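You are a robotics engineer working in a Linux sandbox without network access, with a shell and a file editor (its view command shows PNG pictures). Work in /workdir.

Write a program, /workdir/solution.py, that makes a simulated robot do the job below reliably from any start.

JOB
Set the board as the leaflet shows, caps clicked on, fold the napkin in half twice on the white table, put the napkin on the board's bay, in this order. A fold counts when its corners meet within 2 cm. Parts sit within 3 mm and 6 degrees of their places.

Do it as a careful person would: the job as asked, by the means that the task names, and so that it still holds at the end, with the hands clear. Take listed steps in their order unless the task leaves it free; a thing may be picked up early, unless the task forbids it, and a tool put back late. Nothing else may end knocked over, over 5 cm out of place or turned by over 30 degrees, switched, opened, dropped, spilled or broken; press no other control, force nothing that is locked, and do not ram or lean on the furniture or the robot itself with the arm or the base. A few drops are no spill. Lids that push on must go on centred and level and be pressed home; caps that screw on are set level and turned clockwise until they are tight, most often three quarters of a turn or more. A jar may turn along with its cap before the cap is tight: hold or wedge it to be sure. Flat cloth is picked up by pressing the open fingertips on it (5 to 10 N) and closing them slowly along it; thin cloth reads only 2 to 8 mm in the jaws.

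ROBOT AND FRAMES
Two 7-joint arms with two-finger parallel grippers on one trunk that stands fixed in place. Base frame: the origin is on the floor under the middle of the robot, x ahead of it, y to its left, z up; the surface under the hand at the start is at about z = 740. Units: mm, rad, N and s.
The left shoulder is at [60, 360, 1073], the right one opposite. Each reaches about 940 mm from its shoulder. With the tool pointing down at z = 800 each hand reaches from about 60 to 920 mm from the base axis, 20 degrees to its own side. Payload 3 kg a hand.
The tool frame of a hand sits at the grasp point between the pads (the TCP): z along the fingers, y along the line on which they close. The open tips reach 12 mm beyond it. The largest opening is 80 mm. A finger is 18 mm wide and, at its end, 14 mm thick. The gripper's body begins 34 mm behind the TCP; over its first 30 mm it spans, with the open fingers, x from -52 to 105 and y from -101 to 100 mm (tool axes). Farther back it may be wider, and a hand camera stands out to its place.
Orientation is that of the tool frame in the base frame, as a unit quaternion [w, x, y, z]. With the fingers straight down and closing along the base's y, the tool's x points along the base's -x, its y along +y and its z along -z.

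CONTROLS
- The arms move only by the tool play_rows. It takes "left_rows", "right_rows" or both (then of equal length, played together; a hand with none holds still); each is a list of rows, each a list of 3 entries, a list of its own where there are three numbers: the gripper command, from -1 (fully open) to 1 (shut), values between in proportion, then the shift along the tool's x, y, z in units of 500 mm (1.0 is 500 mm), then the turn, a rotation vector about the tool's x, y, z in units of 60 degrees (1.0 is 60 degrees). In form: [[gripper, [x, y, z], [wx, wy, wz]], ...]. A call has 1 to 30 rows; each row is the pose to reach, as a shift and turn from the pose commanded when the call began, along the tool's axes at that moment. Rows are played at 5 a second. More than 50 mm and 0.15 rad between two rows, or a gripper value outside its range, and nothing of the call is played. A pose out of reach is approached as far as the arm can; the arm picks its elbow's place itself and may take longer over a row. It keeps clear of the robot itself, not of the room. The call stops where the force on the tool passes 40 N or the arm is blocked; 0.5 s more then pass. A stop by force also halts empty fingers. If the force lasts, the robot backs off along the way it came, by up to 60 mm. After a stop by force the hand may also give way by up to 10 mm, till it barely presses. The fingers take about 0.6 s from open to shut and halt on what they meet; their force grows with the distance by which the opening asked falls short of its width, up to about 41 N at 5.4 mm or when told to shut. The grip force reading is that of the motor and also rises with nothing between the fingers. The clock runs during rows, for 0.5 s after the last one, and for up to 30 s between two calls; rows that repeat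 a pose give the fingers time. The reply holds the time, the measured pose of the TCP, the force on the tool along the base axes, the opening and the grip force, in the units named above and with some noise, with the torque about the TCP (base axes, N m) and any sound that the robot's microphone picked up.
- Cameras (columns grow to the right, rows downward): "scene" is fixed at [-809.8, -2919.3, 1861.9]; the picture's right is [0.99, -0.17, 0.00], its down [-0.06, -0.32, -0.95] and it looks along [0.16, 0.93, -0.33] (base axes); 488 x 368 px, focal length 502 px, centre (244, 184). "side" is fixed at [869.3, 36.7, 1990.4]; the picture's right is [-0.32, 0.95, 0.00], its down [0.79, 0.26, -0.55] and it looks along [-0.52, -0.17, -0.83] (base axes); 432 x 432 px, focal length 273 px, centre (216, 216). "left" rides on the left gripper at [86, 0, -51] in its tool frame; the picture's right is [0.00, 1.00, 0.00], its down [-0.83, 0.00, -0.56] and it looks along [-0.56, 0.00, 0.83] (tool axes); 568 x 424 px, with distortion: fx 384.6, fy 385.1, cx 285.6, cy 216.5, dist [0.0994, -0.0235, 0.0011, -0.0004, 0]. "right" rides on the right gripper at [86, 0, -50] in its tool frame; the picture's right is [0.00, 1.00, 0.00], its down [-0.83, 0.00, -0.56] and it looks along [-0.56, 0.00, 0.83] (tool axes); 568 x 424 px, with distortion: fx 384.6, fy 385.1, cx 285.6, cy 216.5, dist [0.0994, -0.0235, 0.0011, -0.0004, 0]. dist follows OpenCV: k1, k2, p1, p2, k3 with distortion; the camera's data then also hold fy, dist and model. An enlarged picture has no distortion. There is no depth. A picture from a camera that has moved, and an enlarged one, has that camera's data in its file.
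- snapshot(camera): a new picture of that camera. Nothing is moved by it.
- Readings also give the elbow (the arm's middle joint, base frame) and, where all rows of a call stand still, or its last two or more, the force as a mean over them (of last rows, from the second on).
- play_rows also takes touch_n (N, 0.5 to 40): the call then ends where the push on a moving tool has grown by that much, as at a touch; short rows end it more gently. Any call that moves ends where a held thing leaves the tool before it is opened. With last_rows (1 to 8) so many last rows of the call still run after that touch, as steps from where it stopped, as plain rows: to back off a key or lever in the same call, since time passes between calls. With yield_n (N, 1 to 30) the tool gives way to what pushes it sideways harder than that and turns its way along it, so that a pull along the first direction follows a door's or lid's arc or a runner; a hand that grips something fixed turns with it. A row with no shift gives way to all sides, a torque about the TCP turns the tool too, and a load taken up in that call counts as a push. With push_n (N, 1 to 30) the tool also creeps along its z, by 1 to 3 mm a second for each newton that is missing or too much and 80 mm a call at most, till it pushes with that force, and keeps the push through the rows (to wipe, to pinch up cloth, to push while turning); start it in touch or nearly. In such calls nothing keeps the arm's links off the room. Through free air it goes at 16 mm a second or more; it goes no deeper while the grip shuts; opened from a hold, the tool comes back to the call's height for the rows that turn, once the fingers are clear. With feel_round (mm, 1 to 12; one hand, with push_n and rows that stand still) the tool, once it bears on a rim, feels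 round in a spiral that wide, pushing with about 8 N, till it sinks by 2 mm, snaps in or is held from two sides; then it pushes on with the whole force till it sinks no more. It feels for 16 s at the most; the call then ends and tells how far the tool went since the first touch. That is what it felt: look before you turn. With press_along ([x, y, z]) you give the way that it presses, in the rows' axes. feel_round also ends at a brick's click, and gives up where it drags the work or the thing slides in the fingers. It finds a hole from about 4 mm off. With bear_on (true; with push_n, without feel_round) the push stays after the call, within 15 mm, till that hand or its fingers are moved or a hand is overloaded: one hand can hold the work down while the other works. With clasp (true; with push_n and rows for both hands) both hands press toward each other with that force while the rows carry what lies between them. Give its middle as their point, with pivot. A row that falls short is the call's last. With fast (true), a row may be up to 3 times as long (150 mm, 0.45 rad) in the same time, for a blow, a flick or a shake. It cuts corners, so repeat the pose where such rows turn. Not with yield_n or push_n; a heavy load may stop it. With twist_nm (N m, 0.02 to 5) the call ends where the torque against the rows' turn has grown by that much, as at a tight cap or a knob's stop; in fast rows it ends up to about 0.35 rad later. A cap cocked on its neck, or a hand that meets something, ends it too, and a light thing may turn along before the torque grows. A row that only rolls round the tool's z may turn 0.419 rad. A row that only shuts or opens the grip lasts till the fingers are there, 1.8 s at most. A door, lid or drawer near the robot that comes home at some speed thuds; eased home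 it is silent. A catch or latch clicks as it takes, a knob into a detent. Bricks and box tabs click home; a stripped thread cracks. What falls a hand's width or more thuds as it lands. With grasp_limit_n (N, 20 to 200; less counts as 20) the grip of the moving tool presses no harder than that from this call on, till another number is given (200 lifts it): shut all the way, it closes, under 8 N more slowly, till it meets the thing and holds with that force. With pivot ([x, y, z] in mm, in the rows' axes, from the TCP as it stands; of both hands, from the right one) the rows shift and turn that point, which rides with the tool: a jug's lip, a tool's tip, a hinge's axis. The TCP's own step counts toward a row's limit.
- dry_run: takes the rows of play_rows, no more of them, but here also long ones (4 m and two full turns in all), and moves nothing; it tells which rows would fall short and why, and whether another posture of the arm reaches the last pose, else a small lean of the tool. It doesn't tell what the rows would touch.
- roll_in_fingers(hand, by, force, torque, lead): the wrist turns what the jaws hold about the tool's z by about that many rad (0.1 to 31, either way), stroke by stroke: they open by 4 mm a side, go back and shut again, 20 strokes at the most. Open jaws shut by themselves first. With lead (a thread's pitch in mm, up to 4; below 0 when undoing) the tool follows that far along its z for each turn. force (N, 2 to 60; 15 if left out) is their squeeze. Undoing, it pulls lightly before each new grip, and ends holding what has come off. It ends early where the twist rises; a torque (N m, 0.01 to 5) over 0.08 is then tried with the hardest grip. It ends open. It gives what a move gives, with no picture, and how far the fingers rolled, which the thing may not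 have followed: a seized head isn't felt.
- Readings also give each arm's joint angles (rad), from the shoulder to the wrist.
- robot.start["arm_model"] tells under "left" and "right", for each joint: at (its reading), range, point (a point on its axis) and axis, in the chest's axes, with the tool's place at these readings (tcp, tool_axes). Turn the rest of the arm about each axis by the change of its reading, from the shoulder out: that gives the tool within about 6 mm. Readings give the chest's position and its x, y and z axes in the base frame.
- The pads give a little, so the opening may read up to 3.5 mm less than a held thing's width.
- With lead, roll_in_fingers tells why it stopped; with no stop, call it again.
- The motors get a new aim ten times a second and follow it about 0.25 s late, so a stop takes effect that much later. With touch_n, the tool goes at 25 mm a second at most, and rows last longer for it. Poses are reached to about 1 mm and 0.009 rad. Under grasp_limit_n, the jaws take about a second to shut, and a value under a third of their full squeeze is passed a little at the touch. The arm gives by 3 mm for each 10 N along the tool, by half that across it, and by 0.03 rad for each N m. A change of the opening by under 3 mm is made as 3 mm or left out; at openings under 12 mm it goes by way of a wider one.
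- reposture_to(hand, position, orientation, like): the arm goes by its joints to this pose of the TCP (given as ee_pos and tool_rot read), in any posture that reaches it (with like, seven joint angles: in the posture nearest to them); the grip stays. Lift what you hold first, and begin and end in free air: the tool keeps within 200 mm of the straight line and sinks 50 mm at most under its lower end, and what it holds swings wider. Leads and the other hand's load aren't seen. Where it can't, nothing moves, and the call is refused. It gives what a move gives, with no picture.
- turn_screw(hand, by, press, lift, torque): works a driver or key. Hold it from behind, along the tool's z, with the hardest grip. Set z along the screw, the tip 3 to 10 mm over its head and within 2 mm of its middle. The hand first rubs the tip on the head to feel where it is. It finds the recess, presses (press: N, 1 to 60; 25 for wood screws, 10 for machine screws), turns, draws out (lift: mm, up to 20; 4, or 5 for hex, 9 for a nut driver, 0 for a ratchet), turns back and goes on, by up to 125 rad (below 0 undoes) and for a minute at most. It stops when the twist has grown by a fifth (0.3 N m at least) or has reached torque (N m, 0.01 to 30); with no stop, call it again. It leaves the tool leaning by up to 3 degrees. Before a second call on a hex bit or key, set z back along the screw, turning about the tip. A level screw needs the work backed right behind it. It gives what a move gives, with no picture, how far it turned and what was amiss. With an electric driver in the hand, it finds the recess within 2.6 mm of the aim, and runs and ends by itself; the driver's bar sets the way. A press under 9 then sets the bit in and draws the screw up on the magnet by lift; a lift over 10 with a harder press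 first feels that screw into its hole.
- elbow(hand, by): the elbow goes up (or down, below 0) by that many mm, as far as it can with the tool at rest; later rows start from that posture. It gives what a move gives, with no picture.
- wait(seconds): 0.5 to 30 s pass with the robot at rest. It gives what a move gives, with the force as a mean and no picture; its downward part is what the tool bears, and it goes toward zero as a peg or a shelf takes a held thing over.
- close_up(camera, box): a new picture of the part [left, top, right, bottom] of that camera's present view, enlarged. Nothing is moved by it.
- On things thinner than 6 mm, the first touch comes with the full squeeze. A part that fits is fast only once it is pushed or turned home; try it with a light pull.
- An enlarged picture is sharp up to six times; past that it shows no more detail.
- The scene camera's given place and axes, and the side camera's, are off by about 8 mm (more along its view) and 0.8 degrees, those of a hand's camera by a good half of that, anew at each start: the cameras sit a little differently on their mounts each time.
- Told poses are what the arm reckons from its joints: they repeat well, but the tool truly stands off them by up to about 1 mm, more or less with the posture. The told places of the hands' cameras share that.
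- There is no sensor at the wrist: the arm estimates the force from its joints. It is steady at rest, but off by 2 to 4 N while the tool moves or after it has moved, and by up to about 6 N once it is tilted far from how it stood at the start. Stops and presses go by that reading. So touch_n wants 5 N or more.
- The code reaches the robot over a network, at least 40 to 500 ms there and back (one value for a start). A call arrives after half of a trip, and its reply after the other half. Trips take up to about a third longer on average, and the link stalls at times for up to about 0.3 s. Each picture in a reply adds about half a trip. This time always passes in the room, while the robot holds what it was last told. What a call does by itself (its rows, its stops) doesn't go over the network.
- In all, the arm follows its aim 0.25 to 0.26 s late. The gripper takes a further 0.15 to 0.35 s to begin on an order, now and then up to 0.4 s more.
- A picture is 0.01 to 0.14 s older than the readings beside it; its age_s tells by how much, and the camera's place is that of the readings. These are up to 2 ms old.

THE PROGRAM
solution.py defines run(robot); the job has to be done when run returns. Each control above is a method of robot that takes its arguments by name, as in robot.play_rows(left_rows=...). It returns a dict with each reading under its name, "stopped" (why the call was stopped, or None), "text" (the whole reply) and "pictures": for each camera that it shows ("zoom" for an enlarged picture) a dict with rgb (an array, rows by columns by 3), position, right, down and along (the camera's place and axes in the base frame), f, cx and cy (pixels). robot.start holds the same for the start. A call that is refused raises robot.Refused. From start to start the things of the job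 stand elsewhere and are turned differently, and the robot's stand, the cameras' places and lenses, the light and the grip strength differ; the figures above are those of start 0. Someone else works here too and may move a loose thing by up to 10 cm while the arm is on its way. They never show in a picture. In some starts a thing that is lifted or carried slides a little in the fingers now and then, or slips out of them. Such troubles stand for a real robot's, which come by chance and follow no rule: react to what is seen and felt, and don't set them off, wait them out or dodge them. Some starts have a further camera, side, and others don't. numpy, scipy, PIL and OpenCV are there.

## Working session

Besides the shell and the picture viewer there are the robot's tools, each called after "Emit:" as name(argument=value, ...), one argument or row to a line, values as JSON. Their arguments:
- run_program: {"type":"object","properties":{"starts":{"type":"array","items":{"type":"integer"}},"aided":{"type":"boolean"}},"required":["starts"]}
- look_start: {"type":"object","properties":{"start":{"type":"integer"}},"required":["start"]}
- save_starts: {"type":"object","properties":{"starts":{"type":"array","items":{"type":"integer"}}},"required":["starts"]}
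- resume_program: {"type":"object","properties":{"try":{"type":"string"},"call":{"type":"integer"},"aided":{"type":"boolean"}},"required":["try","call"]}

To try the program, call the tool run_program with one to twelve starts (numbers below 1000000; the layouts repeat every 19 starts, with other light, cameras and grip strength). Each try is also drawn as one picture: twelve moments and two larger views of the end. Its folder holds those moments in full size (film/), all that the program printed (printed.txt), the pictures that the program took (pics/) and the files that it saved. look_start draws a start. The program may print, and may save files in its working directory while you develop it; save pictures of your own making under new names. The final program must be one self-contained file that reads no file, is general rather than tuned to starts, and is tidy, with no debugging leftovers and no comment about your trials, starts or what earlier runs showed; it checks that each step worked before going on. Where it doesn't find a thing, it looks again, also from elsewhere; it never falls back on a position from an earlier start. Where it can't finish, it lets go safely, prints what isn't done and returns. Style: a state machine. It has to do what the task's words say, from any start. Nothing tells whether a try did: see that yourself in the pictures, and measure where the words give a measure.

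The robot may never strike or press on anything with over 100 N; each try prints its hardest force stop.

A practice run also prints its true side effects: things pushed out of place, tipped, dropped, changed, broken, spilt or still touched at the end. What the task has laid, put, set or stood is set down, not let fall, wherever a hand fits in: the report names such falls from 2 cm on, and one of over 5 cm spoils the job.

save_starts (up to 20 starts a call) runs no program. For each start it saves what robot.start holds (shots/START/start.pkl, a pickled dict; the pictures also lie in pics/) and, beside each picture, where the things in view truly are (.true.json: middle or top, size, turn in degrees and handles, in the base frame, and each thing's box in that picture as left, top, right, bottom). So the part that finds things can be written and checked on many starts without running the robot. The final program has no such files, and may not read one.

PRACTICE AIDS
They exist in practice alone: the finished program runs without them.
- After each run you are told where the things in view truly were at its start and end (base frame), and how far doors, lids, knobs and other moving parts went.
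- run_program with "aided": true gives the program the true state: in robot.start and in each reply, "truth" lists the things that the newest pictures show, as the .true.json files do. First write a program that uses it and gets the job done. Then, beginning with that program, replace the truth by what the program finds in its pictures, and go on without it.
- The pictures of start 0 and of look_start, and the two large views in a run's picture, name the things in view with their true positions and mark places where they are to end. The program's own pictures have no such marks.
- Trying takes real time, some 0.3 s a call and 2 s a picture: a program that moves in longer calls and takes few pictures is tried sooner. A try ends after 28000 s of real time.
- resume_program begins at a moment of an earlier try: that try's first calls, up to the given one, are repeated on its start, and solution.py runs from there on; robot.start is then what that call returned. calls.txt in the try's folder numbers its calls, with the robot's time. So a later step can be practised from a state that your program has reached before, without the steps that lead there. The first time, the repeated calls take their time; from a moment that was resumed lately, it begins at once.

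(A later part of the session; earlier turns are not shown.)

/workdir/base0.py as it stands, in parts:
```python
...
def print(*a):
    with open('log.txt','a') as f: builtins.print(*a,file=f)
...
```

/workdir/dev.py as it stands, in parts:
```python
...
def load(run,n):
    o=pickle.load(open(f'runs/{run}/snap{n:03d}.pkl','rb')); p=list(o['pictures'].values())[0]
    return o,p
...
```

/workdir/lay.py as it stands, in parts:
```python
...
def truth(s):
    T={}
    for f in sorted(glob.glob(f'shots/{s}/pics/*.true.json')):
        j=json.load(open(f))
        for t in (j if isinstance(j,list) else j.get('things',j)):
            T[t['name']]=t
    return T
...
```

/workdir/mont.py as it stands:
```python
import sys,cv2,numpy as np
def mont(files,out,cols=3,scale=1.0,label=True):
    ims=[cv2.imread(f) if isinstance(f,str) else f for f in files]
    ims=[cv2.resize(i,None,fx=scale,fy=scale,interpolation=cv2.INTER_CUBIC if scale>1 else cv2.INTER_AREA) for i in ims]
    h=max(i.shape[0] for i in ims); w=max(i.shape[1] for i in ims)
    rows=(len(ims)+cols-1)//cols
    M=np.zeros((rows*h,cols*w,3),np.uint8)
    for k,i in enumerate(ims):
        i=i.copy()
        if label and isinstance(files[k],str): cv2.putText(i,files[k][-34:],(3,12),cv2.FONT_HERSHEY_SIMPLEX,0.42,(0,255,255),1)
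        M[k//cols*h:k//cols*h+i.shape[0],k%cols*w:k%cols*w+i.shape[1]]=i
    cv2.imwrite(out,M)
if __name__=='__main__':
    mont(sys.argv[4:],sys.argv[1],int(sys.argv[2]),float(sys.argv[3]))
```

```bash
cd /workdir && python3 - <<'EOF'
import pickle,numpy as np,glob
s=pickle.load(open('/workdir/shots/0/start.pkl','rb'))
print(s.keys()); print(s.get('text'))
EOF
grep -rh "joints allow" runs/*/printed.txt runs/*/log.txt | head -20; python3 - <<'EOF'
import pickle,glob,numpy as np
from scipy.spatial.transform import Rotation as Rot
for f in sorted(glob.glob('/workdir/runs/00[58]*/snap*.pkl'))[::6]:
    st=pickle.load(open(f,'rb'))['state']
    for h in('left','right'):
        q=st[h+'_tool_rot']; R=Rot.from_quat([*q[1:],q[0]]).as_matrix()
        print(f[-26:],h,st[h+'_ee_pos'],'yaw %.0f'%np.degrees(np.arctan2(-R[1,0],-R[0,0])),np.round(st[h+'_joint angles'],2))
EOF
```

```text
dict_keys(['stopped', 'text', 'time', 'left_ee_pos', 'left_tool_rot', 'left_contact_force', 'left_torque', 'left_grip_width', 'left_gripper_force', 'left_joint angles', 'left_elbow', 'right_ee_pos', 'right_tool_rot', 'right_contact_force', 'right_torque', 'right_grip_width', 'right_gripper_force', 'right_joint angles', 'right_elbow', 'chest position', 'chest axes', 'pictures', 'arm_model'])
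time: 0.0
left_ee_pos: [656.0, 165.9, 1018.6]
left_tool_rot: [0.001, -0.001, 1.0, 0.0]
left_contact_force: [0.0, 0.0, 0.0]
left_torque: [0.0, 0.0, 0.0]
left_grip_width: 80.0
left_gripper_force: 0.1
left_joint angles: [0.218, 0.284, 0.106, 1.831, -0.037, 1.028, 0.34]
left_elbow: [221.2, 315.0, 1353.1]
right_ee_pos: [592.2, -335.5, 996.5]
right_tool_rot: [0.0, 0.001, 1.0, 0.0]
right_contact_force: [0.0, 0.0, 0.0]
right_torque: [0.0, 0.0, 0.0]
right_grip_width: 80.0
right_gripper_force: 0.0
right_joint angles: [0.047, 0.045, -0.002, 2.218, 0.0, 0.88, 0.047]
right_elbow: [157.0, -356.0, 1385.0]
chest position: [-0.1, 0.1, 1072.7]
chest axes: [[1.0, 0.0004, 0.0], [-0.0004, 1.0, 0.0], [0.0, 0.0, 1.0]]
right joints allow a turn about the tool's z of: [1.222, -4.538]
ns/005_start25/snap001.pkl left [627.1, 210.4, 758.7] yaw -95 [ 0.08  0.66  0.16  2.04 -0.23  0.46 -1.24]
ns/005_start25/snap001.pkl right [609.6, -29.9, 753.3] yaw 85 [ 0.32  0.79  0.23  1.8  -0.3   0.58 -0.76]
ns/005_start25/snap007.pkl left [446.8, 224.8, 759.6] yaw -95 [ 0.14  0.38  0.12  2.63 -0.31  0.14 -1.09]
ns/005_start25/snap007.pkl right [429.0, -14.8, 760.0] yaw 85 [ 0.47  0.52  0.23  2.33 -0.38  0.32 -0.46]
ns/005_start44/snap002.pkl left [632.4, 198.7, 753.8] yaw -60 [ 0.18  0.68  0.09  2.   -0.12  0.47 -0.69]
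ns/005_start44/snap002.pkl right [616.1, -20.0, 753.8] yaw 50 [ 0.36  0.81  0.2   1.76 -0.24  0.6  -0.18]
uns/005_start6/snap004.pkl left [560.0, 330.1, 999.9] yaw 0 [ 0.11 -0.05 -0.05  2.33 -0.    0.87  0.06]
uns/005_start6/snap004.pkl right [451.1, -275.1, 908.9] yaw -50 [-0.08 -0.16  0.37  2.77 -0.98  0.51  2.03]
uns/005_start6/snap010.pkl left [559.8, 329.9, 1000.1] yaw 0 [ 0.11 -0.05 -0.05  2.33 -0.    0.87  0.06]
uns/005_start6/snap010.pkl right [548.8, -211.3, 965.7] yaw 0 [-1.23 -0.44  1.55  2.41  0.63  0.67 -0.13]
uns/005_start6/snap016.pkl left [602.6, 185.1, 850.2] yaw -0 [ 1.1   0.6  -0.87  2.4  -0.64 -0.32  1.13]
uns/005_start6/snap016.pkl right [499.7, -299.7, 999.4] yaw 0 [-0.98 -0.46  1.09  2.48  0.5   0.95 -0.25]
ns/005_start63/snap001.pkl left [631.3, 210.8, 758.4] yaw -95 [ 0.04  0.67  0.2   2.02 -0.27  0.47 -1.22]
ns/005_start63/snap001.pkl right [613.6, -32.4, 753.3] yaw 85 [ 0.32  0.79  0.22  1.8  -0.28  0.58 -0.77]
ns/005_start63/snap007.pkl left [442.4, 226.7, 759.9] yaw -95 [ 0.12  0.37  0.13  2.64 -0.38  0.14 -1.03]
ns/005_start63/snap007.pkl right [425.6, -15.7, 759.4] yaw 85 [ 0.48  0.52  0.22  2.33 -0.36  0.32 -0.47]
ns/008_start25/snap002.pkl left [528.3, 213.6, 753.2] yaw -95 [ 0.13  0.51  0.13  2.38 -0.26  0.26 -1.16]
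ns/008_start25/snap002.pkl right [508.5, -16.3, 753.3] yaw 85 [ 0.39  0.64  0.23  2.11 -0.34  0.43 -0.6 ]
ns/008_start44/snap003.pkl left [535.1, 90.3, 959.5] yaw 0 [0.38 0.25 0.1  2.   0.11 1.13 0.43]
ns/008_start44/snap003.pkl right [480.3, -309.9, 999.7] yaw 0 [-0.03 -0.28  0.15  2.58  0.06  0.84  0.07]
ns/008_start63/snap004.pkl left [526.7, 208.3, 808.8] yaw -91 [ 0.19  0.38  0.15  2.33 -0.56  0.6  -0.76]
ns/008_start63/snap004.pkl right [524.6, -22.3, 815.2] yaw 90 [ 0.34  0.58  0.35  1.96 -0.54  0.86 -0.52]
```

```bash
cd /workdir && cat > base1.py <<'EOF'
import numpy as np, cv2, pickle, time, os, builtins, traceback
def print(*a):
    with open('log.txt','a') as f: builtins.print(*a,file=f)
from scipy.spatial.transform import Rotation as Rot
np.set_printoptions(suppress=True,precision=1,linewidth=200)
DOWN=np.diag([-1.,1,-1])
def q2R(q): return Rot.from_quat([q[1],q[2],q[3],q[0]]).as_matrix()
def Rz(a): return Rot.from_euler('z',a,degrees=True).as_matrix()
def Ry(a): return Rot.from_euler('y',a,degrees=True).as_matrix()
def Rx(a): return Rot.from_euler('x',a,degrees=True).as_matrix()
def ori(yaw=0,tilt=0,roll=0): return Rz(yaw)@Ry(-tilt)@Rx(roll)@DOWN
def A(*a): return np.array(a,float)
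def rv(R0,R1): return Rot.from_matrix(R0.T@R1).as_rotvec()
H=['right','left']
class Bot:
    def __init__(s,robot):
        s.r=robot; s.last=robot.start; s.n=0; s.t0=time.time(); s.truth={t['name']:t for t in robot.start.get('truth',[])}
        if 'left_ee_pos' not in s.last: s.last=robot.wait(seconds=0.5)
        s.g={h:(0 if s.last[h+'_grip_width']<10 else s.last[h+'_grip_width']) for h in H}
    def pose(s,h): return np.array(s.last[h+'_ee_pos']),q2R(s.last[h+'_tool_rot'])
    def w(s,h): return s.last[h+'_grip_width']
    def gf(s,h): return s.last[h+'_gripper_force']
    def show(s,tag,hs):
        o=s.last
        print(tag,'t=%.1f r=%.0f'%(o['time'],time.time()-s.t0),o['stopped'] or '',*[f"{h[0]} {o[h+'_ee_pos']} F={o[h+'_contact_force']} w={o[h+'_grip_width']} gf={o[h+'_gripper_force']}" for h in hs])
        std=('time','left_','right_','chest','right joints','left joints')
        for l in o['text'].split('\n'):
            if not l.startswith(std+('stopped','stops so')): print('     >',l)
    def rows(s,h,poses):
        p0,R0=s.pose(h)
        return [[float(np.clip(1-s.g[h]/40,-1,1)),list(R0.T@(np.array(p)-p0)/500),list(rv(R0,R)/np.radians(60))] for p,R in poses]
    def follow(s,ways,w=None,step=45,tag='move',**kw):
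        """ways: hand -> list of (p,R), equal length"""
        ways={h:[(np.array(p,float),s.pose(h)[1] if R is None else R) for p,R in l] for h,l in ways.items()}
        if w is not None:
            for h in ways: s.g[h]=w
        for _ in range(8):
            fine={h:[] for h in ways}; at={h:s.pose(h) for h in ways}; owner=[]
            for k in range(len(next(iter(ways.values())))):
                n=int(max(max(1,np.ceil(np.linalg.norm(l[k][0]-at[h][0])/step),np.ceil(np.linalg.norm(rv(at[h][1],l[k][1]))/0.14)) for h,l in ways.items()))
                for h,l in ways.items():
                    p0,R0=at[h]; d=l[k][0]-p0; r=rv(R0,l[k][1])
                    fine[h]+=[(p0+d*i/n,R0@Rot.from_rotvec(r*i/n).as_matrix()) for i in range(1,n+1)]; at[h]=l[k]
                owner+=[k]*n
            s.last=s.r.play_rows(**{h+'_rows':s.rows(h,f[:30]) for h,f in fine.items()},**kw)
            s.show(tag,ways)
            if s.last['stopped'] or len(owner)<=30: break
            ways={h:l[owner[30]:] for h,l in ways.items()}
        return s.last
    def moves(s,goals,w=None,**kw): return s.follow({h:[g] for h,g in goals.items()},w,**kw)
    def move(s,h,p,R=None,w=None,**kw): return s.follow({h:[(p,R)]},w,**kw)
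    def grip(s,hs,widths,**kw):
        if isinstance(hs,str): hs=[hs]
        s.last=s.r.play_rows(**{h+'_rows':[[1-w/40,[0,0,0],[0,0,0]] for w in widths] for h in hs},**kw)
        for h in hs: s.g[h]=widths[-1]
        s.show('grip%s'%[round(w) for w in widths],hs)
    def dry(s,ways): return s.r.dry_run(**{h+'_rows':s.rows(h,l) for h,l in ways.items()})
    def snap(s,c,box=None):
        o=s.r.snapshot(camera=c) if box is None else s.r.close_up(camera=c,box=[int(v) for v in box])
        s.n+=1
        o['state']={k:v for k,v in s.last.items() if k not in('pictures','truth','text')}
        o['cam']=c
        pickle.dump(o,open('snap%03d.pkl'%s.n,'wb'))
        T={t['name']:t for t in o.get('truth',[])}; s.truth.update(T)
        if 'napkin' in T: print('   snap',s.n,c,np.array(T['napkin']['own_corners']).astype(int).tolist(),T['napkin']['top_z'],T['napkin']['lies_open'])
        return o
    def C(s): return np.array(s.truth['napkin']['own_corners'])[:,:2]
def variant():
    import re
    m=re.search(r'start(\d+)',os.getcwd())
    return int(m.group(1)) if m else -1
def proj(p,X):
    d=np.array(X,float)-p['position']; z=d@p['along']
    return np.array([p['cx']+p['f']*(d@p['right'])/z,p['cy']+p['f']*(d@p['down'])/z]),p['f']/z
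def zoom_at(b,cam,X,half,p=None):
    p=p or b.snap(cam)['pictures'][cam]
    (u,v),k=proj(p,X); Hh,W=p['rgb'].shape[:2]; r=half*k
    return b.snap(cam,[max(0,u-r*W/Hh),max(0,v-r),min(W,u+r*W/Hh),min(Hh,v+r)])
def run(robot):
    try: main(Bot(robot))
    except Exception: print(traceback.format_exc()[-900:])
EOF
cat > exp_cloth.py <<'EOF'
def pair(c,yaw,half,z,tilts=(0,0),lyaw=-90):
    u=Rz(yaw)[:2,1]
    return {'right':([*(c-u*half),z],ori(yaw+90,tilts[0])),'left':([*(c+u*half),z],ori(yaw+lyaw,tilts[1]))}
def swing(b,a,e,n,w=None,**k):
    a=[np.array(v,float) for v in a]; e=[np.array(v,float) for v in e]
    P=[pair(*[x+(y-x)*t for x,y in zip(a,e)],**k) for t in np.linspace(0,1,n+1)[1:]]
    b.follow({h:[p[h] for p in P] for h in H},w)
def pinch(b,c,yaw,half,z,w,f,**k):
    b.moves(pair(c,yaw,half,800,**k),w)
    b.moves(pair(c,yaw,half,z+7,**k),step=20)
    b.moves(pair(c,yaw,half,z,**k),step=3)
    b.grip(H,[w]*4,push_n=f)
    b.grip(H,[0,0],push_n=f)
    for _ in range(3):
        weak=[h for h in H if b.gf(h)<18]
        if not weak: break
        b.grip(weak,[8,0,0],push_n=f)
    for h in H: b.snap(h)
def look(b,c):
    b.moves({'left':([c[0]+10,c[1],960],ori(0,-15)),'right':([480,c[1]-400,1000],ori(0))},80)
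    b.snap('left'); return b.C()
def main(b):
    v=variant()
    f2,tilts,ins={19:(14,(4,8),17),24:(20,(4,8),17),25:(26,(4,8),17),26:(20,(0,12),17),30:(20,(-6,18),17),35:(20,(10,6),20)}[v]
    B=np.array(b.truth['martini board']['centre'][:2]); C=b.C(); c=C.mean(0)
    nr,nl,fr,fl=[C[np.argmax((C-c)@d)] for d in([-1,-1],[-1,1],[1,-1],[1,1])]
    yaw=np.degrees(np.arctan2(*(fr+fl-nr-nl)[::-1]))
    c=c+5*Rz(yaw)[:2,0]
    k=dict(lyaw=90); half=116; w=52
    b.moves({h:(b.pose(h)[0],ori(45)) for h in H})
    b.moves(pair(c,yaw,half+10,900,**k))
    pinch(b,c,yaw,half,753,w,10,**k)
    hang=131-w/2; top=752+hang+22
    swing(b,(c,yaw,half,753),(c,yaw,half,top),11,**k)
    end=B+A(-45,300); st=end-A(0,1.35*hang)
    swing(b,(c,yaw,half,top),(st,-90,half,top),20,**k)
    swing(b,(st,-90,half,top),(end,-90,half,758),18,**k)
    b.grip(H,[30,80,80])
    swing(b,(end,-90,half,758),(end,-90,half,900),4,**k)
    swing(b,(end,-90,half,900),(end,0,half+60,940),14,**k)
    C=look(b,end-A(0,45))
    o=np.argsort(C[:,0]); far=C[o[2:]]; near=C[o[:2]]
    yaw=np.degrees(np.arctan2(*(far.mean(0)-near.mean(0))[::-1])); u=Rz(yaw)[:2,1]
    inner=(max(far@u)+max(near@u))/2; mid=C.mean(0); 
    r=mid+u*(inner-mid@u+ins); l=mid+u*(125-13)
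    m=(r+l)/2; half=np.linalg.norm(l-r)/2; print('half',half)
    k=dict(tilts=tilts); w=50
    b.moves(pair(m,yaw,half+80,870,**k),w)
    pinch(b,m,yaw,half,755,w,f2,**k)
    hang=131-w/2; top=752+hang+22
    swing(b,(m,yaw,half,755),(m,yaw,half,top),11,**k)
    zoom_at(b,'scene',[*m,820],130)
    end=m-A(45,0); st=end+A(1.35*hang,0)
    swing(b,(m,yaw,half,top),(st,0,half,top),8,**k)
    swing(b,(st,0,half,top),(end,0,half,761),18,**k)
    b.grip(H,[30,80,80])
    swing(b,(end,0,half,761),(end,0,half,860),4,**k)
    swing(b,(end,0,half,860),(end,0,half+80,900),4,**k)
    look(b,m)
    zoom_at(b,'scene',[*m,760],110)
EOF
cat base1.py exp_cloth.py > solution.py
```

```text
(no output)
```

Emit:
run_program(
  starts=[19,24,25,26,30,35],
  aided=true,
)

```text
start 19: the program ran to its end; ended at 84 s after 39 calls; force stops 0; side effects: none; picture: runs/012_start19/film.png
truly, at the start (base frame, mm): small martini glass middle [675.0, 222.0, 796.0], turned 63.0 degrees; copper cup middle [652.0, -3.0, 761.0], turned 176.0 degrees; olive dish middle [451.0, -311.0, 753.0], turned 174.0 degrees; vermouth atomiser middle [384.0, -330.0, 778.0], turned -99.0 degrees; small carafe middle [777.0, -339.0, 784.0], turned -33.0 degrees; carafe stopper middle [765.0, 179.0, 752.0], turned 30.0 degrees; atomiser cap middle [721.0, -190.0, 752.0], turned -12.0 degrees; napkin middle [478.0, 105.0, 740.0], its own corners [[345.0, 241.0, 741.0], [341.0, -19.0, 742.0], [604.0, -26.0, 741.0], [608.0, 234.0, 741.0]], 100% lying open; white table top [675.0, 410.0, 740.0], turned 90.0 degrees; board's bay top [450.0, -160.0, 753.0], turned -90.0 degrees; plum bitters bottle middle [607.0, -495.0, 792.0], turned 12.0 degrees; lemon bitters bottle middle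 [525.0, -495.0, 792.0], turned 12.0 degrees; small holder middle [660.0, 104.0, 746.0], turned -90.0 degrees; orange bitters bottle middle [690.0, -495.0, 792.0], turned 0.0 degrees; martini board middle [515.0, -160.0, 751.0], turned -90.0 degrees; bitters caddy middle [615.0, -680.0, 764.0], turned -90.0 degrees
truly, at the end (base frame, mm): small martini glass middle [675.0, 222.0, 796.0], turned 63.0 degrees; copper cup middle [652.0, -3.0, 761.0], turned 176.0 degrees; olive dish middle [451.0, -311.0, 753.0], turned 174.0 degrees; vermouth atomiser middle [384.0, -330.0, 778.0], turned -99.0 degrees; small carafe middle [777.0, -339.0, 784.0], turned -33.0 degrees; atomiser cap middle [721.0, -190.0, 752.0], turned -12.0 degrees; napkin middle [491.0, 105.0, 747.0], its own corners [[563.0, 35.0, 741.0], [503.0, 158.0, 740.0], [537.0, 38.0, 741.0], [556.0, 33.0, 744.0]], 31% lying open; white table top [675.0, 410.0, 740.0], turned 90.0 degrees; board's bay top [450.0, -160.0, 753.0], turned -90.0 degrees; small holder middle [660.0, 104.0, 746.0], turned -90.0 degrees; lemon bitters bottle middle [525.0, -495.0, 792.0], turned 12.0 degrees; martini board middle [515.0, -160.0, 751.0], turned -90.0 degrees; plum bitters bottle middle [607.0, -495.0, 792.0], turned 12.0 degrees; orange bitters bottle middle [690.0, -495.0, 792.0], turned 0.0 degrees; dasher holder middle [438.0, -645.0, 747.0], turned -90.0 degrees; red dasher middle [464.0, -670.0, 772.0], turned 90.0 degrees

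start 24: the program ran to its end; ended at 71 s after 38 calls; force stops 0; side effects: none; picture: runs/012_start24/film.png
truly, at the start (base frame, mm): small martini glass middle [817.0, 171.0, 796.0], turned 115.0 degrees; copper cup middle [769.0, -1.0, 761.0], turned -139.0 degrees; olive dish middle [547.0, -333.0, 753.0], turned -118.0 degrees; vermouth atomiser middle [438.0, -355.0, 778.0], turned -178.0 degrees; small carafe middle [777.0, -99.0, 784.0], turned 155.0 degrees; carafe stopper middle [727.0, 289.0, 752.0], turned 71.0 degrees; atomiser cap middle [782.0, 162.0, 752.0], turned 30.0 degrees; napkin middle [517.0, 113.0, 740.0], its own corners [[362.0, 224.0, 741.0], [402.0, -32.0, 742.0], [662.0, 5.0, 741.0], [622.0, 262.0, 741.0]], 100% lying open; white table top [725.0, 410.0, 740.0], turned 90.0 degrees; board's bay top [500.0, -160.0, 753.0], turned -90.0 degrees; martini board middle [565.0, -160.0, 751.0], turned -90.0 degrees; small holder middle [717.0, 124.0, 746.0], turned -83.0 degrees; plum bitters bottle middle [657.0, -495.0, 792.0], turned 12.0 degrees; leaflet middle [937.0, -104.0, 873.0], turned -94.0 degrees; lemon bitters bottle middle [575.0, -495.0, 792.0], turned 12.0 degrees; orange bitters bottle middle [740.0, -495.0, 792.0], turned 0.0 degrees
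truly, at the end (base frame, mm): small martini glass middle [817.0, 171.0, 796.0], turned 115.0 degrees; copper cup middle [769.0, -1.0, 761.0], turned -139.0 degrees; olive dish middle [547.0, -333.0, 753.0], turned -118.0 degrees; vermouth atomiser middle [438.0, -355.0, 778.0], turned -178.0 degrees; small carafe middle [777.0, -99.0, 784.0], turned 155.0 degrees; carafe stopper middle [727.0, 289.0, 752.0], turned 71.0 degrees; atomiser cap middle [782.0, 162.0, 752.0], turned 30.0 degrees; napkin middle [524.0, 90.0, 747.0], its own corners [[586.0, 23.0, 741.0], [577.0, 32.0, 741.0], [560.0, 19.0, 741.0], [589.0, 31.0, 745.0]], 27% lying open; white table top [725.0, 410.0, 740.0], turned 90.0 degrees; board's bay top [500.0, -160.0, 753.0], turned -90.0 degrees; small holder middle [717.0, 124.0, 746.0], turned -83.0 degrees; lemon bitters bottle middle [575.0, -495.0, 792.0], turned 12.0 degrees; martini board middle [565.0, -160.0, 751.0], turned -90.0 degrees; orange dasher middle [514.0, -520.0, 772.0], turned 90.0 degrees; blue dust cap middle [462.0, -520.0, 757.0], turned 90.0 degrees; plum bitters bottle middle [657.0, -495.0, 792.0], turned 12.0 degrees

start 25: the program ran to its end; ended at 76 s after 40 calls; force stops 0; side effects: none; picture: runs/012_start25/film.png
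truly, at the start (base frame, mm): small martini glass middle [814.0, 233.0, 796.0], turned 113.0 degrees; copper cup middle [731.0, -47.0, 761.0], turned 79.0 degrees; olive dish middle [473.0, -387.0, 753.0], turned 62.0 degrees; vermouth atomiser middle [561.0, -405.0, 778.0], turned 94.0 degrees; small carafe middle [713.0, -374.0, 784.0], turned -126.0 degrees; carafe stopper middle [737.0, 184.0, 752.0], turned 158.0 degrees; atomiser cap middle [798.0, 13.0, 752.0], turned -44.0 degrees; napkin middle [521.0, 95.0, 740.0], its own corners [[396.0, 239.0, 741.0], [377.0, -20.0, 742.0], [639.0, -42.0, 741.0], [658.0, 217.0, 741.0]], 100% lying open; white table top [725.0, 360.0, 740.0], turned 90.0 degrees; board's bay top [500.0, -210.0, 753.0], turned -90.0 degrees; small holder middle [710.0, 54.0, 746.0], turned -90.0 degrees; martini board middle [565.0, -210.0, 751.0], turned -90.0 degrees; lemon bitters bottle middle [575.0, -545.0, 792.0], turned 12.0 degrees; plum bitters bottle middle [657.0, -545.0, 792.0], turned 12.0 degrees; orange dasher middle [514.0, -570.0, 772.0], turned 90.0 degrees; orange bitters bottle middle [740.0, -545.0, 792.0], turned 0.0 degrees
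truly, at the end (base frame, mm): small martini glass middle [814.0, 233.0, 796.0], turned 113.0 degrees; copper cup middle [731.0, -47.0, 761.0], turned 79.0 degrees; olive dish middle [473.0, -387.0, 753.0], turned 62.0 degrees; vermouth atomiser middle [561.0, -405.0, 778.0], turned 94.0 degrees; small carafe middle [713.0, -374.0, 784.0], turned -126.0 degrees; carafe stopper middle [737.0, 184.0, 752.0], turned 158.0 degrees; napkin middle [545.0, 64.0, 747.0], its own corners [[614.0, -11.0, 741.0], [558.0, 74.0, 740.0], [582.0, -21.0, 741.0], [603.0, -11.0, 742.0]], 31% lying open; white table top [725.0, 360.0, 740.0], turned 90.0 degrees; board's bay top [500.0, -210.0, 753.0], turned -90.0 degrees; small holder middle [710.0, 54.0, 746.0], turned -90.0 degrees; lemon bitters bottle middle [575.0, -545.0, 792.0], turned 12.0 degrees; martini board middle [565.0, -210.0, 751.0], turned -90.0 degrees; orange dasher middle [514.0, -570.0, 772.0], turned 90.0 degrees; plum bitters bottle middle [657.0, -545.0, 792.0], turned 12.0 degrees; orange bitters bottle middle [740.0, -545.0, 792.0], turned 0.0 degrees; dasher holder middle [488.0, -695.0, 747.0], turned -90.0 degrees

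start 26: the program ran to its end; ended at 72 s after 38 calls; force stops 0; side effects: none; picture: runs/012_start26/film.png
truly, at the start (base frame, mm): small martini glass middle [716.0, 170.0, 796.0], turned 74.0 degrees; copper cup middle [680.0, 8.0, 761.0], turned 87.0 degrees; olive dish middle [425.0, -388.0, 753.0], turned -1.0 degrees; vermouth atomiser middle [556.0, -375.0, 778.0], turned 139.0 degrees; small carafe middle [633.0, -383.0, 784.0], turned -142.0 degrees; atomiser cap middle [588.0, 165.0, 750.0], turned -163.0 degrees; napkin middle [406.0, 65.0, 740.0], its own corners [[285.0, 212.0, 741.0], [259.0, -47.0, 742.0], [520.0, -76.0, 741.0], [546.0, 182.0, 741.0]], 100% lying open; white table top [625.0, 360.0, 740.0], turned 90.0 degrees; board's bay top [400.0, -210.0, 753.0], turned -90.0 degrees; martini board middle [465.0, -210.0, 751.0], turned -90.0 degrees; orange bitters bottle middle [640.0, -545.0, 792.0], turned 0.0 degrees; leaflet middle [841.0, -189.0, 873.0], turned -93.0 degrees; plum bitters bottle middle [557.0, -545.0, 792.0], turned 12.0 degrees; lemon bitters bottle middle [475.0, -545.0, 792.0], turned 12.0 degrees; small holder middle [603.0, 88.0, 746.0], turned -77.0 degrees
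truly, at the end (base frame, mm): small martini glass middle [716.0, 170.0, 796.0], turned 74.0 degrees; copper cup middle [680.0, 8.0, 761.0], turned 87.0 degrees; olive dish middle [425.0, -388.0, 753.0], turned -1.0 degrees; vermouth atomiser middle [556.0, -375.0, 778.0], turned 139.0 degrees; small carafe middle [633.0, -383.0, 784.0], turned -142.0 degrees; carafe stopper middle [531.0, 210.0, 752.0], turned 172.0 degrees; atomiser cap middle [588.0, 165.0, 750.0], turned -163.0 degrees; napkin middle [426.0, 40.0, 749.0], its own corners [[488.0, -23.0, 741.0], [478.0, -21.0, 741.0], [459.0, -35.0, 741.0], [491.0, -19.0, 741.0]], 27% lying open; white table top [625.0, 360.0, 740.0], turned 90.0 degrees; board's bay top [400.0, -210.0, 753.0], turned -90.0 degrees; small holder middle [603.0, 88.0, 746.0], turned -77.0 degrees; martini board middle [465.0, -210.0, 751.0], turned -90.0 degrees; lemon bitters bottle middle [475.0, -545.0, 792.0], turned 12.0 degrees; plum bitters bottle middle [557.0, -545.0, 792.0], turned 12.0 degrees; orange bitters bottle middle [640.0, -545.0, 792.0], turned 0.0 degrees; leaflet middle [841.0, -189.0, 873.0], turned -93.0 degrees

start 30: the program ran to its end; ended at 72 s after 38 calls; force stops 0; side effects: none; picture: runs/012_start30/film.png
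truly, at the start (base frame, mm): small martini glass middle [633.0, 299.0, 796.0], turned -55.0 degrees; copper cup middle [674.0, -1.0, 761.0], turned 172.0 degrees; olive dish middle [507.0, -335.0, 753.0], turned 180.0 degrees; vermouth atomiser middle [647.0, -304.0, 778.0], turned 41.0 degrees; small carafe middle [742.0, -359.0, 784.0], turned -57.0 degrees; atomiser cap middle [726.0, -186.0, 752.0], turned -120.0 degrees; napkin middle [478.0, 105.0, 740.0], its own corners [[345.0, 241.0, 741.0], [341.0, -19.0, 742.0], [604.0, -26.0, 741.0], [608.0, 234.0, 741.0]], 100% lying open; white table top [675.0, 410.0, 740.0], turned 90.0 degrees; board's bay top [450.0, -160.0, 753.0], turned -90.0 degrees; lemon bitters bottle middle [525.0, -495.0, 792.0], turned 12.0 degrees; small holder middle [660.0, 104.0, 746.0], turned -90.0 degrees; orange dasher middle [464.0, -520.0, 772.0], turned 90.0 degrees; martini board middle [515.0, -160.0, 751.0], turned -90.0 degrees; plum bitters bottle middle [607.0, -495.0, 792.0], turned 12.0 degrees; blue dust cap middle [412.0, -520.0, 757.0], turned 90.0 degrees; orange bitters bottle middle [690.0, -495.0, 792.0], turned 0.0 degrees
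truly, at the end (base frame, mm): small martini glass middle [633.0, 299.0, 796.0], turned -55.0 degrees; copper cup middle [674.0, -1.0, 761.0], turned 172.0 degrees; olive dish middle [507.0, -335.0, 753.0], turned 180.0 degrees; vermouth atomiser middle [647.0, -304.0, 778.0], turned 41.0 degrees; small carafe middle [742.0, -359.0, 784.0], turned -57.0 degrees; atomiser cap middle [726.0, -186.0, 752.0], turned -120.0 degrees; napkin middle [489.0, 88.0, 751.0], its own corners [[555.0, 16.0, 741.0], [552.0, 51.0, 741.0], [535.0, 41.0, 741.0], [544.0, 18.0, 743.0]], 26% lying open; white table top [675.0, 410.0, 740.0], turned 90.0 degrees; board's bay top [450.0, -160.0, 753.0], turned -90.0 degrees; small holder middle [660.0, 104.0, 746.0], turned -90.0 degrees; martini board middle [515.0, -160.0, 751.0], turned -90.0 degrees; lemon bitters bottle middle [525.0, -495.0, 792.0], turned 12.0 degrees; plum bitters bottle middle [607.0, -495.0, 792.0], turned 12.0 degrees; orange dasher middle [464.0, -520.0, 772.0], turned 90.0 degrees; orange bitters bottle middle [690.0, -495.0, 792.0], turned 0.0 degrees; dasher holder middle [438.0, -645.0, 747.0], turned -90.0 degrees

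start 35: the program ran to its end; ended at 71 s after 39 calls; force stops 2, the hardest at 40 N; side effects: none; picture: runs/012_start35/film.png
truly, at the start (base frame, mm): small martini glass middle [696.0, 199.0, 796.0], turned 175.0 degrees; copper cup middle [587.0, -7.0, 761.0], turned 92.0 degrees; olive dish middle [484.0, -321.0, 753.0], turned -49.0 degrees; vermouth atomiser middle [308.0, -356.0, 778.0], turned -62.0 degrees; small carafe middle [618.0, -333.0, 784.0], turned -51.0 degrees; napkin middle [428.0, 105.0, 740.0], its own corners [[295.0, 241.0, 741.0], [291.0, -19.0, 742.0], [554.0, -26.0, 741.0], [558.0, 234.0, 741.0]], 100% lying open; white table top [625.0, 410.0, 740.0], turned 90.0 degrees; board's bay top [400.0, -160.0, 753.0], turned -90.0 degrees; small holder middle [610.0, 104.0, 746.0], turned -90.0 degrees; plum bitters bottle middle [557.0, -495.0, 792.0], turned 12.0 degrees; lemon bitters bottle middle [475.0, -495.0, 792.0], turned 12.0 degrees; orange bitters bottle middle [640.0, -495.0, 792.0], turned 0.0 degrees; martini board middle [465.0, -160.0, 751.0], turned -90.0 degrees; leaflet middle [768.0, -132.0, 873.0], turned -92.0 degrees
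truly, at the end (base frame, mm): small martini glass middle [696.0, 199.0, 796.0], turned 175.0 degrees; copper cup middle [587.0, -7.0, 761.0], turned 92.0 degrees; olive dish middle [484.0, -321.0, 753.0], turned -49.0 degrees; vermouth atomiser middle [308.0, -356.0, 778.0], turned -62.0 degrees; small carafe middle [618.0, -333.0, 784.0], turned -51.0 degrees; atomiser cap middle [494.0, 206.0, 750.0], turned -87.0 degrees; napkin middle [437.0, 89.0, 748.0], its own corners [[470.0, 52.0, 741.0], [473.0, 115.0, 741.0], [414.0, -1.0, 741.0], [502.0, 15.0, 742.0]], 33% lying open; white table top [625.0, 410.0, 740.0], turned 90.0 degrees; board's bay top [400.0, -160.0, 753.0], turned -90.0 degrees; small holder middle [610.0, 104.0, 746.0], turned -90.0 degrees; martini board middle [465.0, -160.0, 751.0], turned -90.0 degrees; lemon bitters bottle middle [475.0, -495.0, 792.0], turned 12.0 degrees; plum bitters bottle middle [557.0, -495.0, 792.0], turned 12.0 degrees; orange bitters bottle middle [640.0, -495.0, 792.0], turned 0.0 degrees; leaflet middle [768.0, -132.0, 873.0], turned -92.0 degrees; dasher holder middle [388.0, -645.0, 747.0], turned -90.0 degrees
```

```bash
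cd /workdir; for r in runs/012_*; do echo == $r; cat $r/log.txt | grep -E 'snap|grip\[[08]|>|half|Error|Refused|stop' | sed -E 's/ \[[0-9.-]+, [0-9.-]+, ([0-9.]+)\] F=\[[0-9.-]+, [0-9.-]+, / z=\1 F=/g' | cut -c1-160 | awk '!(/snap/ && $3=="right")'; done
```

```text
== runs/012_start19
grip[0, 0] t=15.8 r=39  r z=753.5 F=9.5] w=3.4 gf=4.1 l z=753.6 F=5.0] w=1.9 gf=37.7
grip[8, 0, 0] t=22.1 r=67  r z=753.5 F=10.4] w=2.3 gf=18.3
   snap 2 left [[371, 242, 741], [367, -19, 742], [587, -25, 741], [589, 235, 741]] 757.0 0.87
   snap 3 left [[603, 28, 741], [343, 28, 741], [340, 25, 742], [599, 30, 742]] 756.0 0.53
half 46.87382481876798
grip[0, 0] t=60.4 r=195  r z=754.4 F=13.8] w=3.8 gf=5.6 l z=754.5 F=14.4] w=3.4 gf=7.4
grip[8, 0, 0] t=62.9 r=209  r z=754.4 F=14.2] w=1.9 gf=28.3 l z=754.6 F=11.5] w=2.3 gf=37.5
   snap 5 left [[591, 33, 741], [361, 36, 741], [365, 25, 741], [580, 37, 743]] 766.0 0.45
   snap 6 scene [[515, 57, 741], [420, 111, 741], [473, 42, 750], [498, 47, 751]] 884.0 0.16
   snap 7 scene [[515, 57, 741], [420, 111, 741], [469, 42, 750], [498, 47, 751]] 884.0 0.16
   snap 8 left [[563, 35, 741], [503, 158, 740], [537, 38, 741], [556, 33, 744]] 771.0 0.31
   snap 9 scene [[563, 35, 741], [503, 158, 740], [537, 38, 741], [556, 33, 744]] 771.0 0.31
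   snap 10 scene [[563, 35, 741], [503, 158, 740], [537, 38, 741], [556, 33, 744]] 771.0 0.31
== runs/012_start24
grip[0, 0] t=11.9 r=23  r z=753.0 F=11.3] w=2.0 gf=37.8 l z=753.4 F=9.7] w=2.0 gf=38.5
   snap 2 left [[388, 228, 741], [428, -29, 742], [644, 3, 741], [601, 259, 741]] 756.0 0.87
   snap 3 left [[651, 28, 741], [391, 31, 741], [389, 26, 742], [648, 30, 742]] 757.0 0.54
half 46.62476077687269
grip[0, 0] t=49.9 r=145  r z=754.1 F=20.6] w=5.6 gf=8.3 l z=754.4 F=20.3] w=4.2 gf=6.3
grip[8, 0, 0] t=51.6 r=154  r z=754.0 F=18.2] w=3.0 gf=38.3 l z=754.4 F=17.5] w=2.6 gf=38.0
   snap 5 left [[635, 38, 741], [418, 33, 741], [419, 21, 741], [633, 41, 742]] 764.0 0.43
   snap 6 scene [[526, 40, 741], [503, 38, 746], [501, 41, 747], [531, 42, 746]] 881.0 0.1
   snap 7 scene [[535, 40, 742], [517, 37, 745], [515, 39, 746], [540, 42, 747]] 881.0 0.1
   snap 8 left [[586, 23, 741], [577, 32, 741], [560, 19, 741], [589, 31, 745]] 769.0 0.27
   snap 9 scene [[586, 23, 741], [577, 32, 741], [560, 19, 741], [589, 31, 745]] 769.0 0.27
   snap 10 scene [[586, 23, 741], [577, 32, 741], [560, 19, 741], [589, 31, 745]] 769.0 0.27
== runs/012_start25
grip[0, 0] t=15.3 r=36  r z=753.3 F=9.9] w=4.6 gf=4.9 l z=753.6 F=9.9] w=2.1 gf=33.1
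grip[8, 0, 0] t=17.0 r=43  r z=753.3 F=10.7] w=2.1 gf=32.8
   snap 2 left [[426, 239, 741], [404, -21, 742], [621, -41, 741], [638, 219, 741]] 757.0 0.87
   snap 3 left [[654, -20, 741], [393, -19, 741], [391, -23, 742], [648, -19, 742]] 757.0 0.54
half 46.8721147771344
grip[0, 0] t=54.0 r=162  r z=754.4 F=26.8] w=6.9 gf=6.7 l z=754.6 F=25.1] w=2.3 gf=33.0
grip[8, 0, 0] t=55.4 r=170  r z=754.4 F=25.0] w=3.0 gf=5.5
grip[8, 0, 0] t=57.4 r=179  r z=754.4 F=25.5] w=2.3 gf=26.0
   snap 5 left [[630, -23, 741], [421, -14, 741], [420, -22, 742], [625, -15, 742]] 767.0 0.43
   snap 6 scene [[554, 2, 741], [486, 53, 741], [503, -6, 742], [550, 0, 743]] 878.0 0.17
   snap 7 scene [[554, 2, 741], [486, 53, 741], [505, -6, 742], [550, 0, 744]] 878.0 0.17
   snap 8 left [[614, -11, 741], [558, 74, 740], [582, -21, 741], [603, -11, 742]] 771.0 0.31
   snap 9 scene [[614, -11, 741], [558, 74, 740], [582, -21, 741], [603, -11, 742]] 771.0 0.31
   snap 10 scene [[614, -11, 741], [558, 74, 740], [582, -21, 741], [603, -11, 742]] 771.0 0.31
== runs/012_start26
grip[0, 0] t=13.1 r=30  r z=753.5 F=3.2] w=1.9 gf=30.9 l z=753.5 F=8.0] w=2.1 gf=31.2
   snap 2 left [[310, 209, 741], [285, -50, 742], [502, -74, 741], [526, 185, 741]] 756.0 0.89
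   snap 3 left [[550, -21, 741], [290, -18, 741], [290, -24, 742], [549, -18, 742]] 757.0 0.55
half 46.37429626272736
grip[0, 0] t=50.6 r=160  r z=753.9 F=14.1] w=5.0 gf=6.6 l z=755.2 F=11.0] w=2.9 gf=30.9
grip[8, 0, 0] t=52.4 r=172  r z=753.9 F=28.1] w=3.4 gf=30.8
   snap 5 left [[534, -10, 741], [316, -17, 741], [319, -29, 742], [532, -7, 742]] 760.0 0.43
   snap 6 scene [[444, -1, 747], [404, -18, 747], [396, -29, 752], [445, -6, 750]] 875.0 0.11
   snap 7 scene [[436, 1, 747], [419, -18, 746], [411, -30, 751], [438, -4, 749]] 875.0 0.1
   snap 8 left [[488, -23, 741], [478, -21, 741], [459, -35, 741], [491, -19, 741]] 769.0 0.27
   snap 9 scene [[488, -23, 741], [478, -21, 741], [459, -35, 741], [491, -19, 741]] 769.0 0.27
   snap 10 scene [[488, -23, 741], [478, -21, 741], [459, -35, 741], [491, -19, 741]] 769.0 0.27
== runs/012_start30
grip[0, 0] t=12.3 r=27  r z=753.0 F=10.2] w=1.9 gf=31.2 l z=753.9 F=9.3] w=1.9 gf=31.3
   snap 2 left [[372, 241, 741], [367, -19, 742], [587, -25, 741], [586, 235, 741]] 756.0 0.87
   snap 3 left [[603, 23, 741], [346, 36, 741], [343, 33, 742], [601, 30, 742]] 767.0 0.49
half 46.24672120273249
grip[0, 0] t=50.5 r=164  r z=754.2 F=19.9] w=5.2 gf=5.1 l z=755.8 F=19.5] w=1.9 gf=31.5
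grip[8, 0, 0] t=52.1 r=176  r z=754.1 F=22.2] w=2.2 gf=30.9
   snap 5 left [[585, 25, 741], [367, 46, 741], [365, 46, 741], [575, 32, 742]] 769.0 0.39
   snap 6 scene [[479, 24, 743], [458, 40, 742], [455, 38, 749], [481, 26, 760]] 877.0 0.12
   snap 7 scene [[476, 24, 743], [465, 40, 741], [462, 37, 749], [480, 26, 760]] 877.0 0.11
   snap 8 left [[555, 16, 741], [552, 51, 741], [535, 41, 741], [544, 18, 743]] 775.0 0.26
   snap 9 scene [[555, 16, 741], [552, 51, 741], [535, 41, 741], [544, 18, 743]] 775.0 0.26
   snap 10 scene [[555, 16, 741], [552, 51, 741], [535, 41, 741], [544, 18, 743]] 775.0 0.26
== runs/012_start35
grip[52, 52, 52, 52] t=9.1 r=16 stopped in row 4 (left hand): the force on the tool passed its limit at 40 N (the readings are from after the stop); the command
grip[0, 0] t=12.5 r=33 stopped in row 1 (left hand): the force on the tool passed its limit at 40 N (the readings are from after the stop); the commanded pose i
grip[8, 0, 0] t=14.7 r=43  r z=754.1 F=7.6] w=2.0 gf=19.4
   snap 2 left [[320, 242, 741], [314, -18, 742], [540, -23, 741], [535, 236, 741]] 757.0 0.89
   snap 3 left [[550, 37, 741], [294, 31, 741], [290, 27, 742], [545, 33, 741]] 767.0 0.51
half 45.02668712538674
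grip[0, 0] t=51.6 r=189  r z=755.9 F=16.7] w=4.7 gf=6.5 l z=754.1 F=11.9] w=2.3 gf=31.1
grip[8, 0, 0] t=53.2 r=199  r z=756.1 F=15.3] w=2.0 gf=30.7
   snap 5 left [[537, 39, 741], [305, 52, 741], [329, 20, 741], [521, 27, 741]] 765.0 0.43
   snap 6 scene [[493, 62, 741], [392, 84, 741], [383, 7, 802], [439, 40, 746]] 879.0 0.19
   snap 7 scene [[493, 62, 741], [392, 85, 741], [383, 8, 802], [440, 39, 747]] 879.0 0.2
   snap 8 left [[470, 52, 741], [473, 115, 741], [414, -1, 741], [502, 15, 742]] 772.0 0.33
   snap 9 scene [[470, 52, 741], [473, 115, 741], [414, -1, 741], [502, 15, 742]] 772.0 0.33
   snap 10 scene [[470, 52, 741], [473, 115, 741], [414, -1, 741], [502, 15, 742]] 772.0 0.33
```

```bash
cd /workdir && python3 - <<'EOF'
from dev import *
from mont import mont
ims=[]
for s in (19,24,25,26,30,35):
    for n in (4,7,8):
        o,p=load(f'012_start{s}',n); im=p['rgb'][...,::-1].copy()
        if n==4: im=cv2.resize(im[250:424,150:420],None,fx=2,fy=2,interpolation=cv2.INTER_CUBIC)
        im=np.clip(im*1.7,0,255).astype(np.uint8)
        if n==7: im=im[30:368]
        if n==8: im=im[50:398]
        cv2.putText(im,f'{s}/{n}',(4,14),0,0.5,(0,255,255),1); ims.append(im)
mont(ims[:9],'v/a.png',3,0.9); mont(ims[9:],'v/b.png',3,0.9)
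EOF
grep -n -B3 -A3 'passed its limit' runs/012_start35/log.txt | cut -c1-420 | head -20
```

```text
3-move t=5.4 r=5  r [426.2, -8.7, 799.8] F=[-0.4, 1.3, 0.0] w=51.9 gf=0.0 l [432.9, 222.8, 799.7] F=[-0.4, -0.4, 0.1] w=51.9 gf=0.1
4-move t=6.4 r=7  r [426.1, -8.0, 759.9] F=[0.4, 0.4, 0.6] w=51.9 gf=0.1 l [432.4, 223.4, 760.1] F=[0.4, -1.0, 0.2] w=51.9 gf=0.1
5-move t=7.6 r=11  r [427.2, -8.8, 754.3] F=[0.0, 0.1, 2.5] w=51.9 gf=0.1 l [432.7, 223.6, 753.6] F=[-0.9, -1.5, 3.7] w=52.3 gf=0.3
6:grip[52, 52, 52, 52] t=9.1 r=16 stopped in row 4 (left hand): the force on the tool passed its limit at 40 N (the readings are from after the stop); the commanded pose is now the measured one r [427.6, -8.4, 754.5] F=[0.3, 0.7, 1.0] w=51.9 gf=0.0 l [433.1, 223.2, 754.3] F=[0.6, -0.5, 0.2] w=51.9 gf=0.0
7:grip[0, 0] t=12.5 r=33 stopped in row 1 (left hand): the force on the tool passed its limit at 40 N (the readings are from after the stop); the commanded pose is now the measured one r [427.3, -7.9, 754.4] F=[0.5, 0.6, 1.3] w=2.3 gf=1.8 l [433.6, 223.5, 753.8] F=[0.2, -0.9, 1.6] w=2.0 gf=30.9
8-grip[8, 0, 0] t=14.7 r=43  r [428.2, -7.1, 754.1] F=[-1.1, 0.4, 7.6] w=2.0 gf=19.4
9-   snap 1 right [[320, 242, 741], [314, -18, 742], [540, -23, 741], [535, 236, 741]] 757.0 0.89
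10-   snap 2 left [[320, 242, 741], [314, -18, 742], [540, -23, 741], [535, 236, 741]] 757.0 0.89
```

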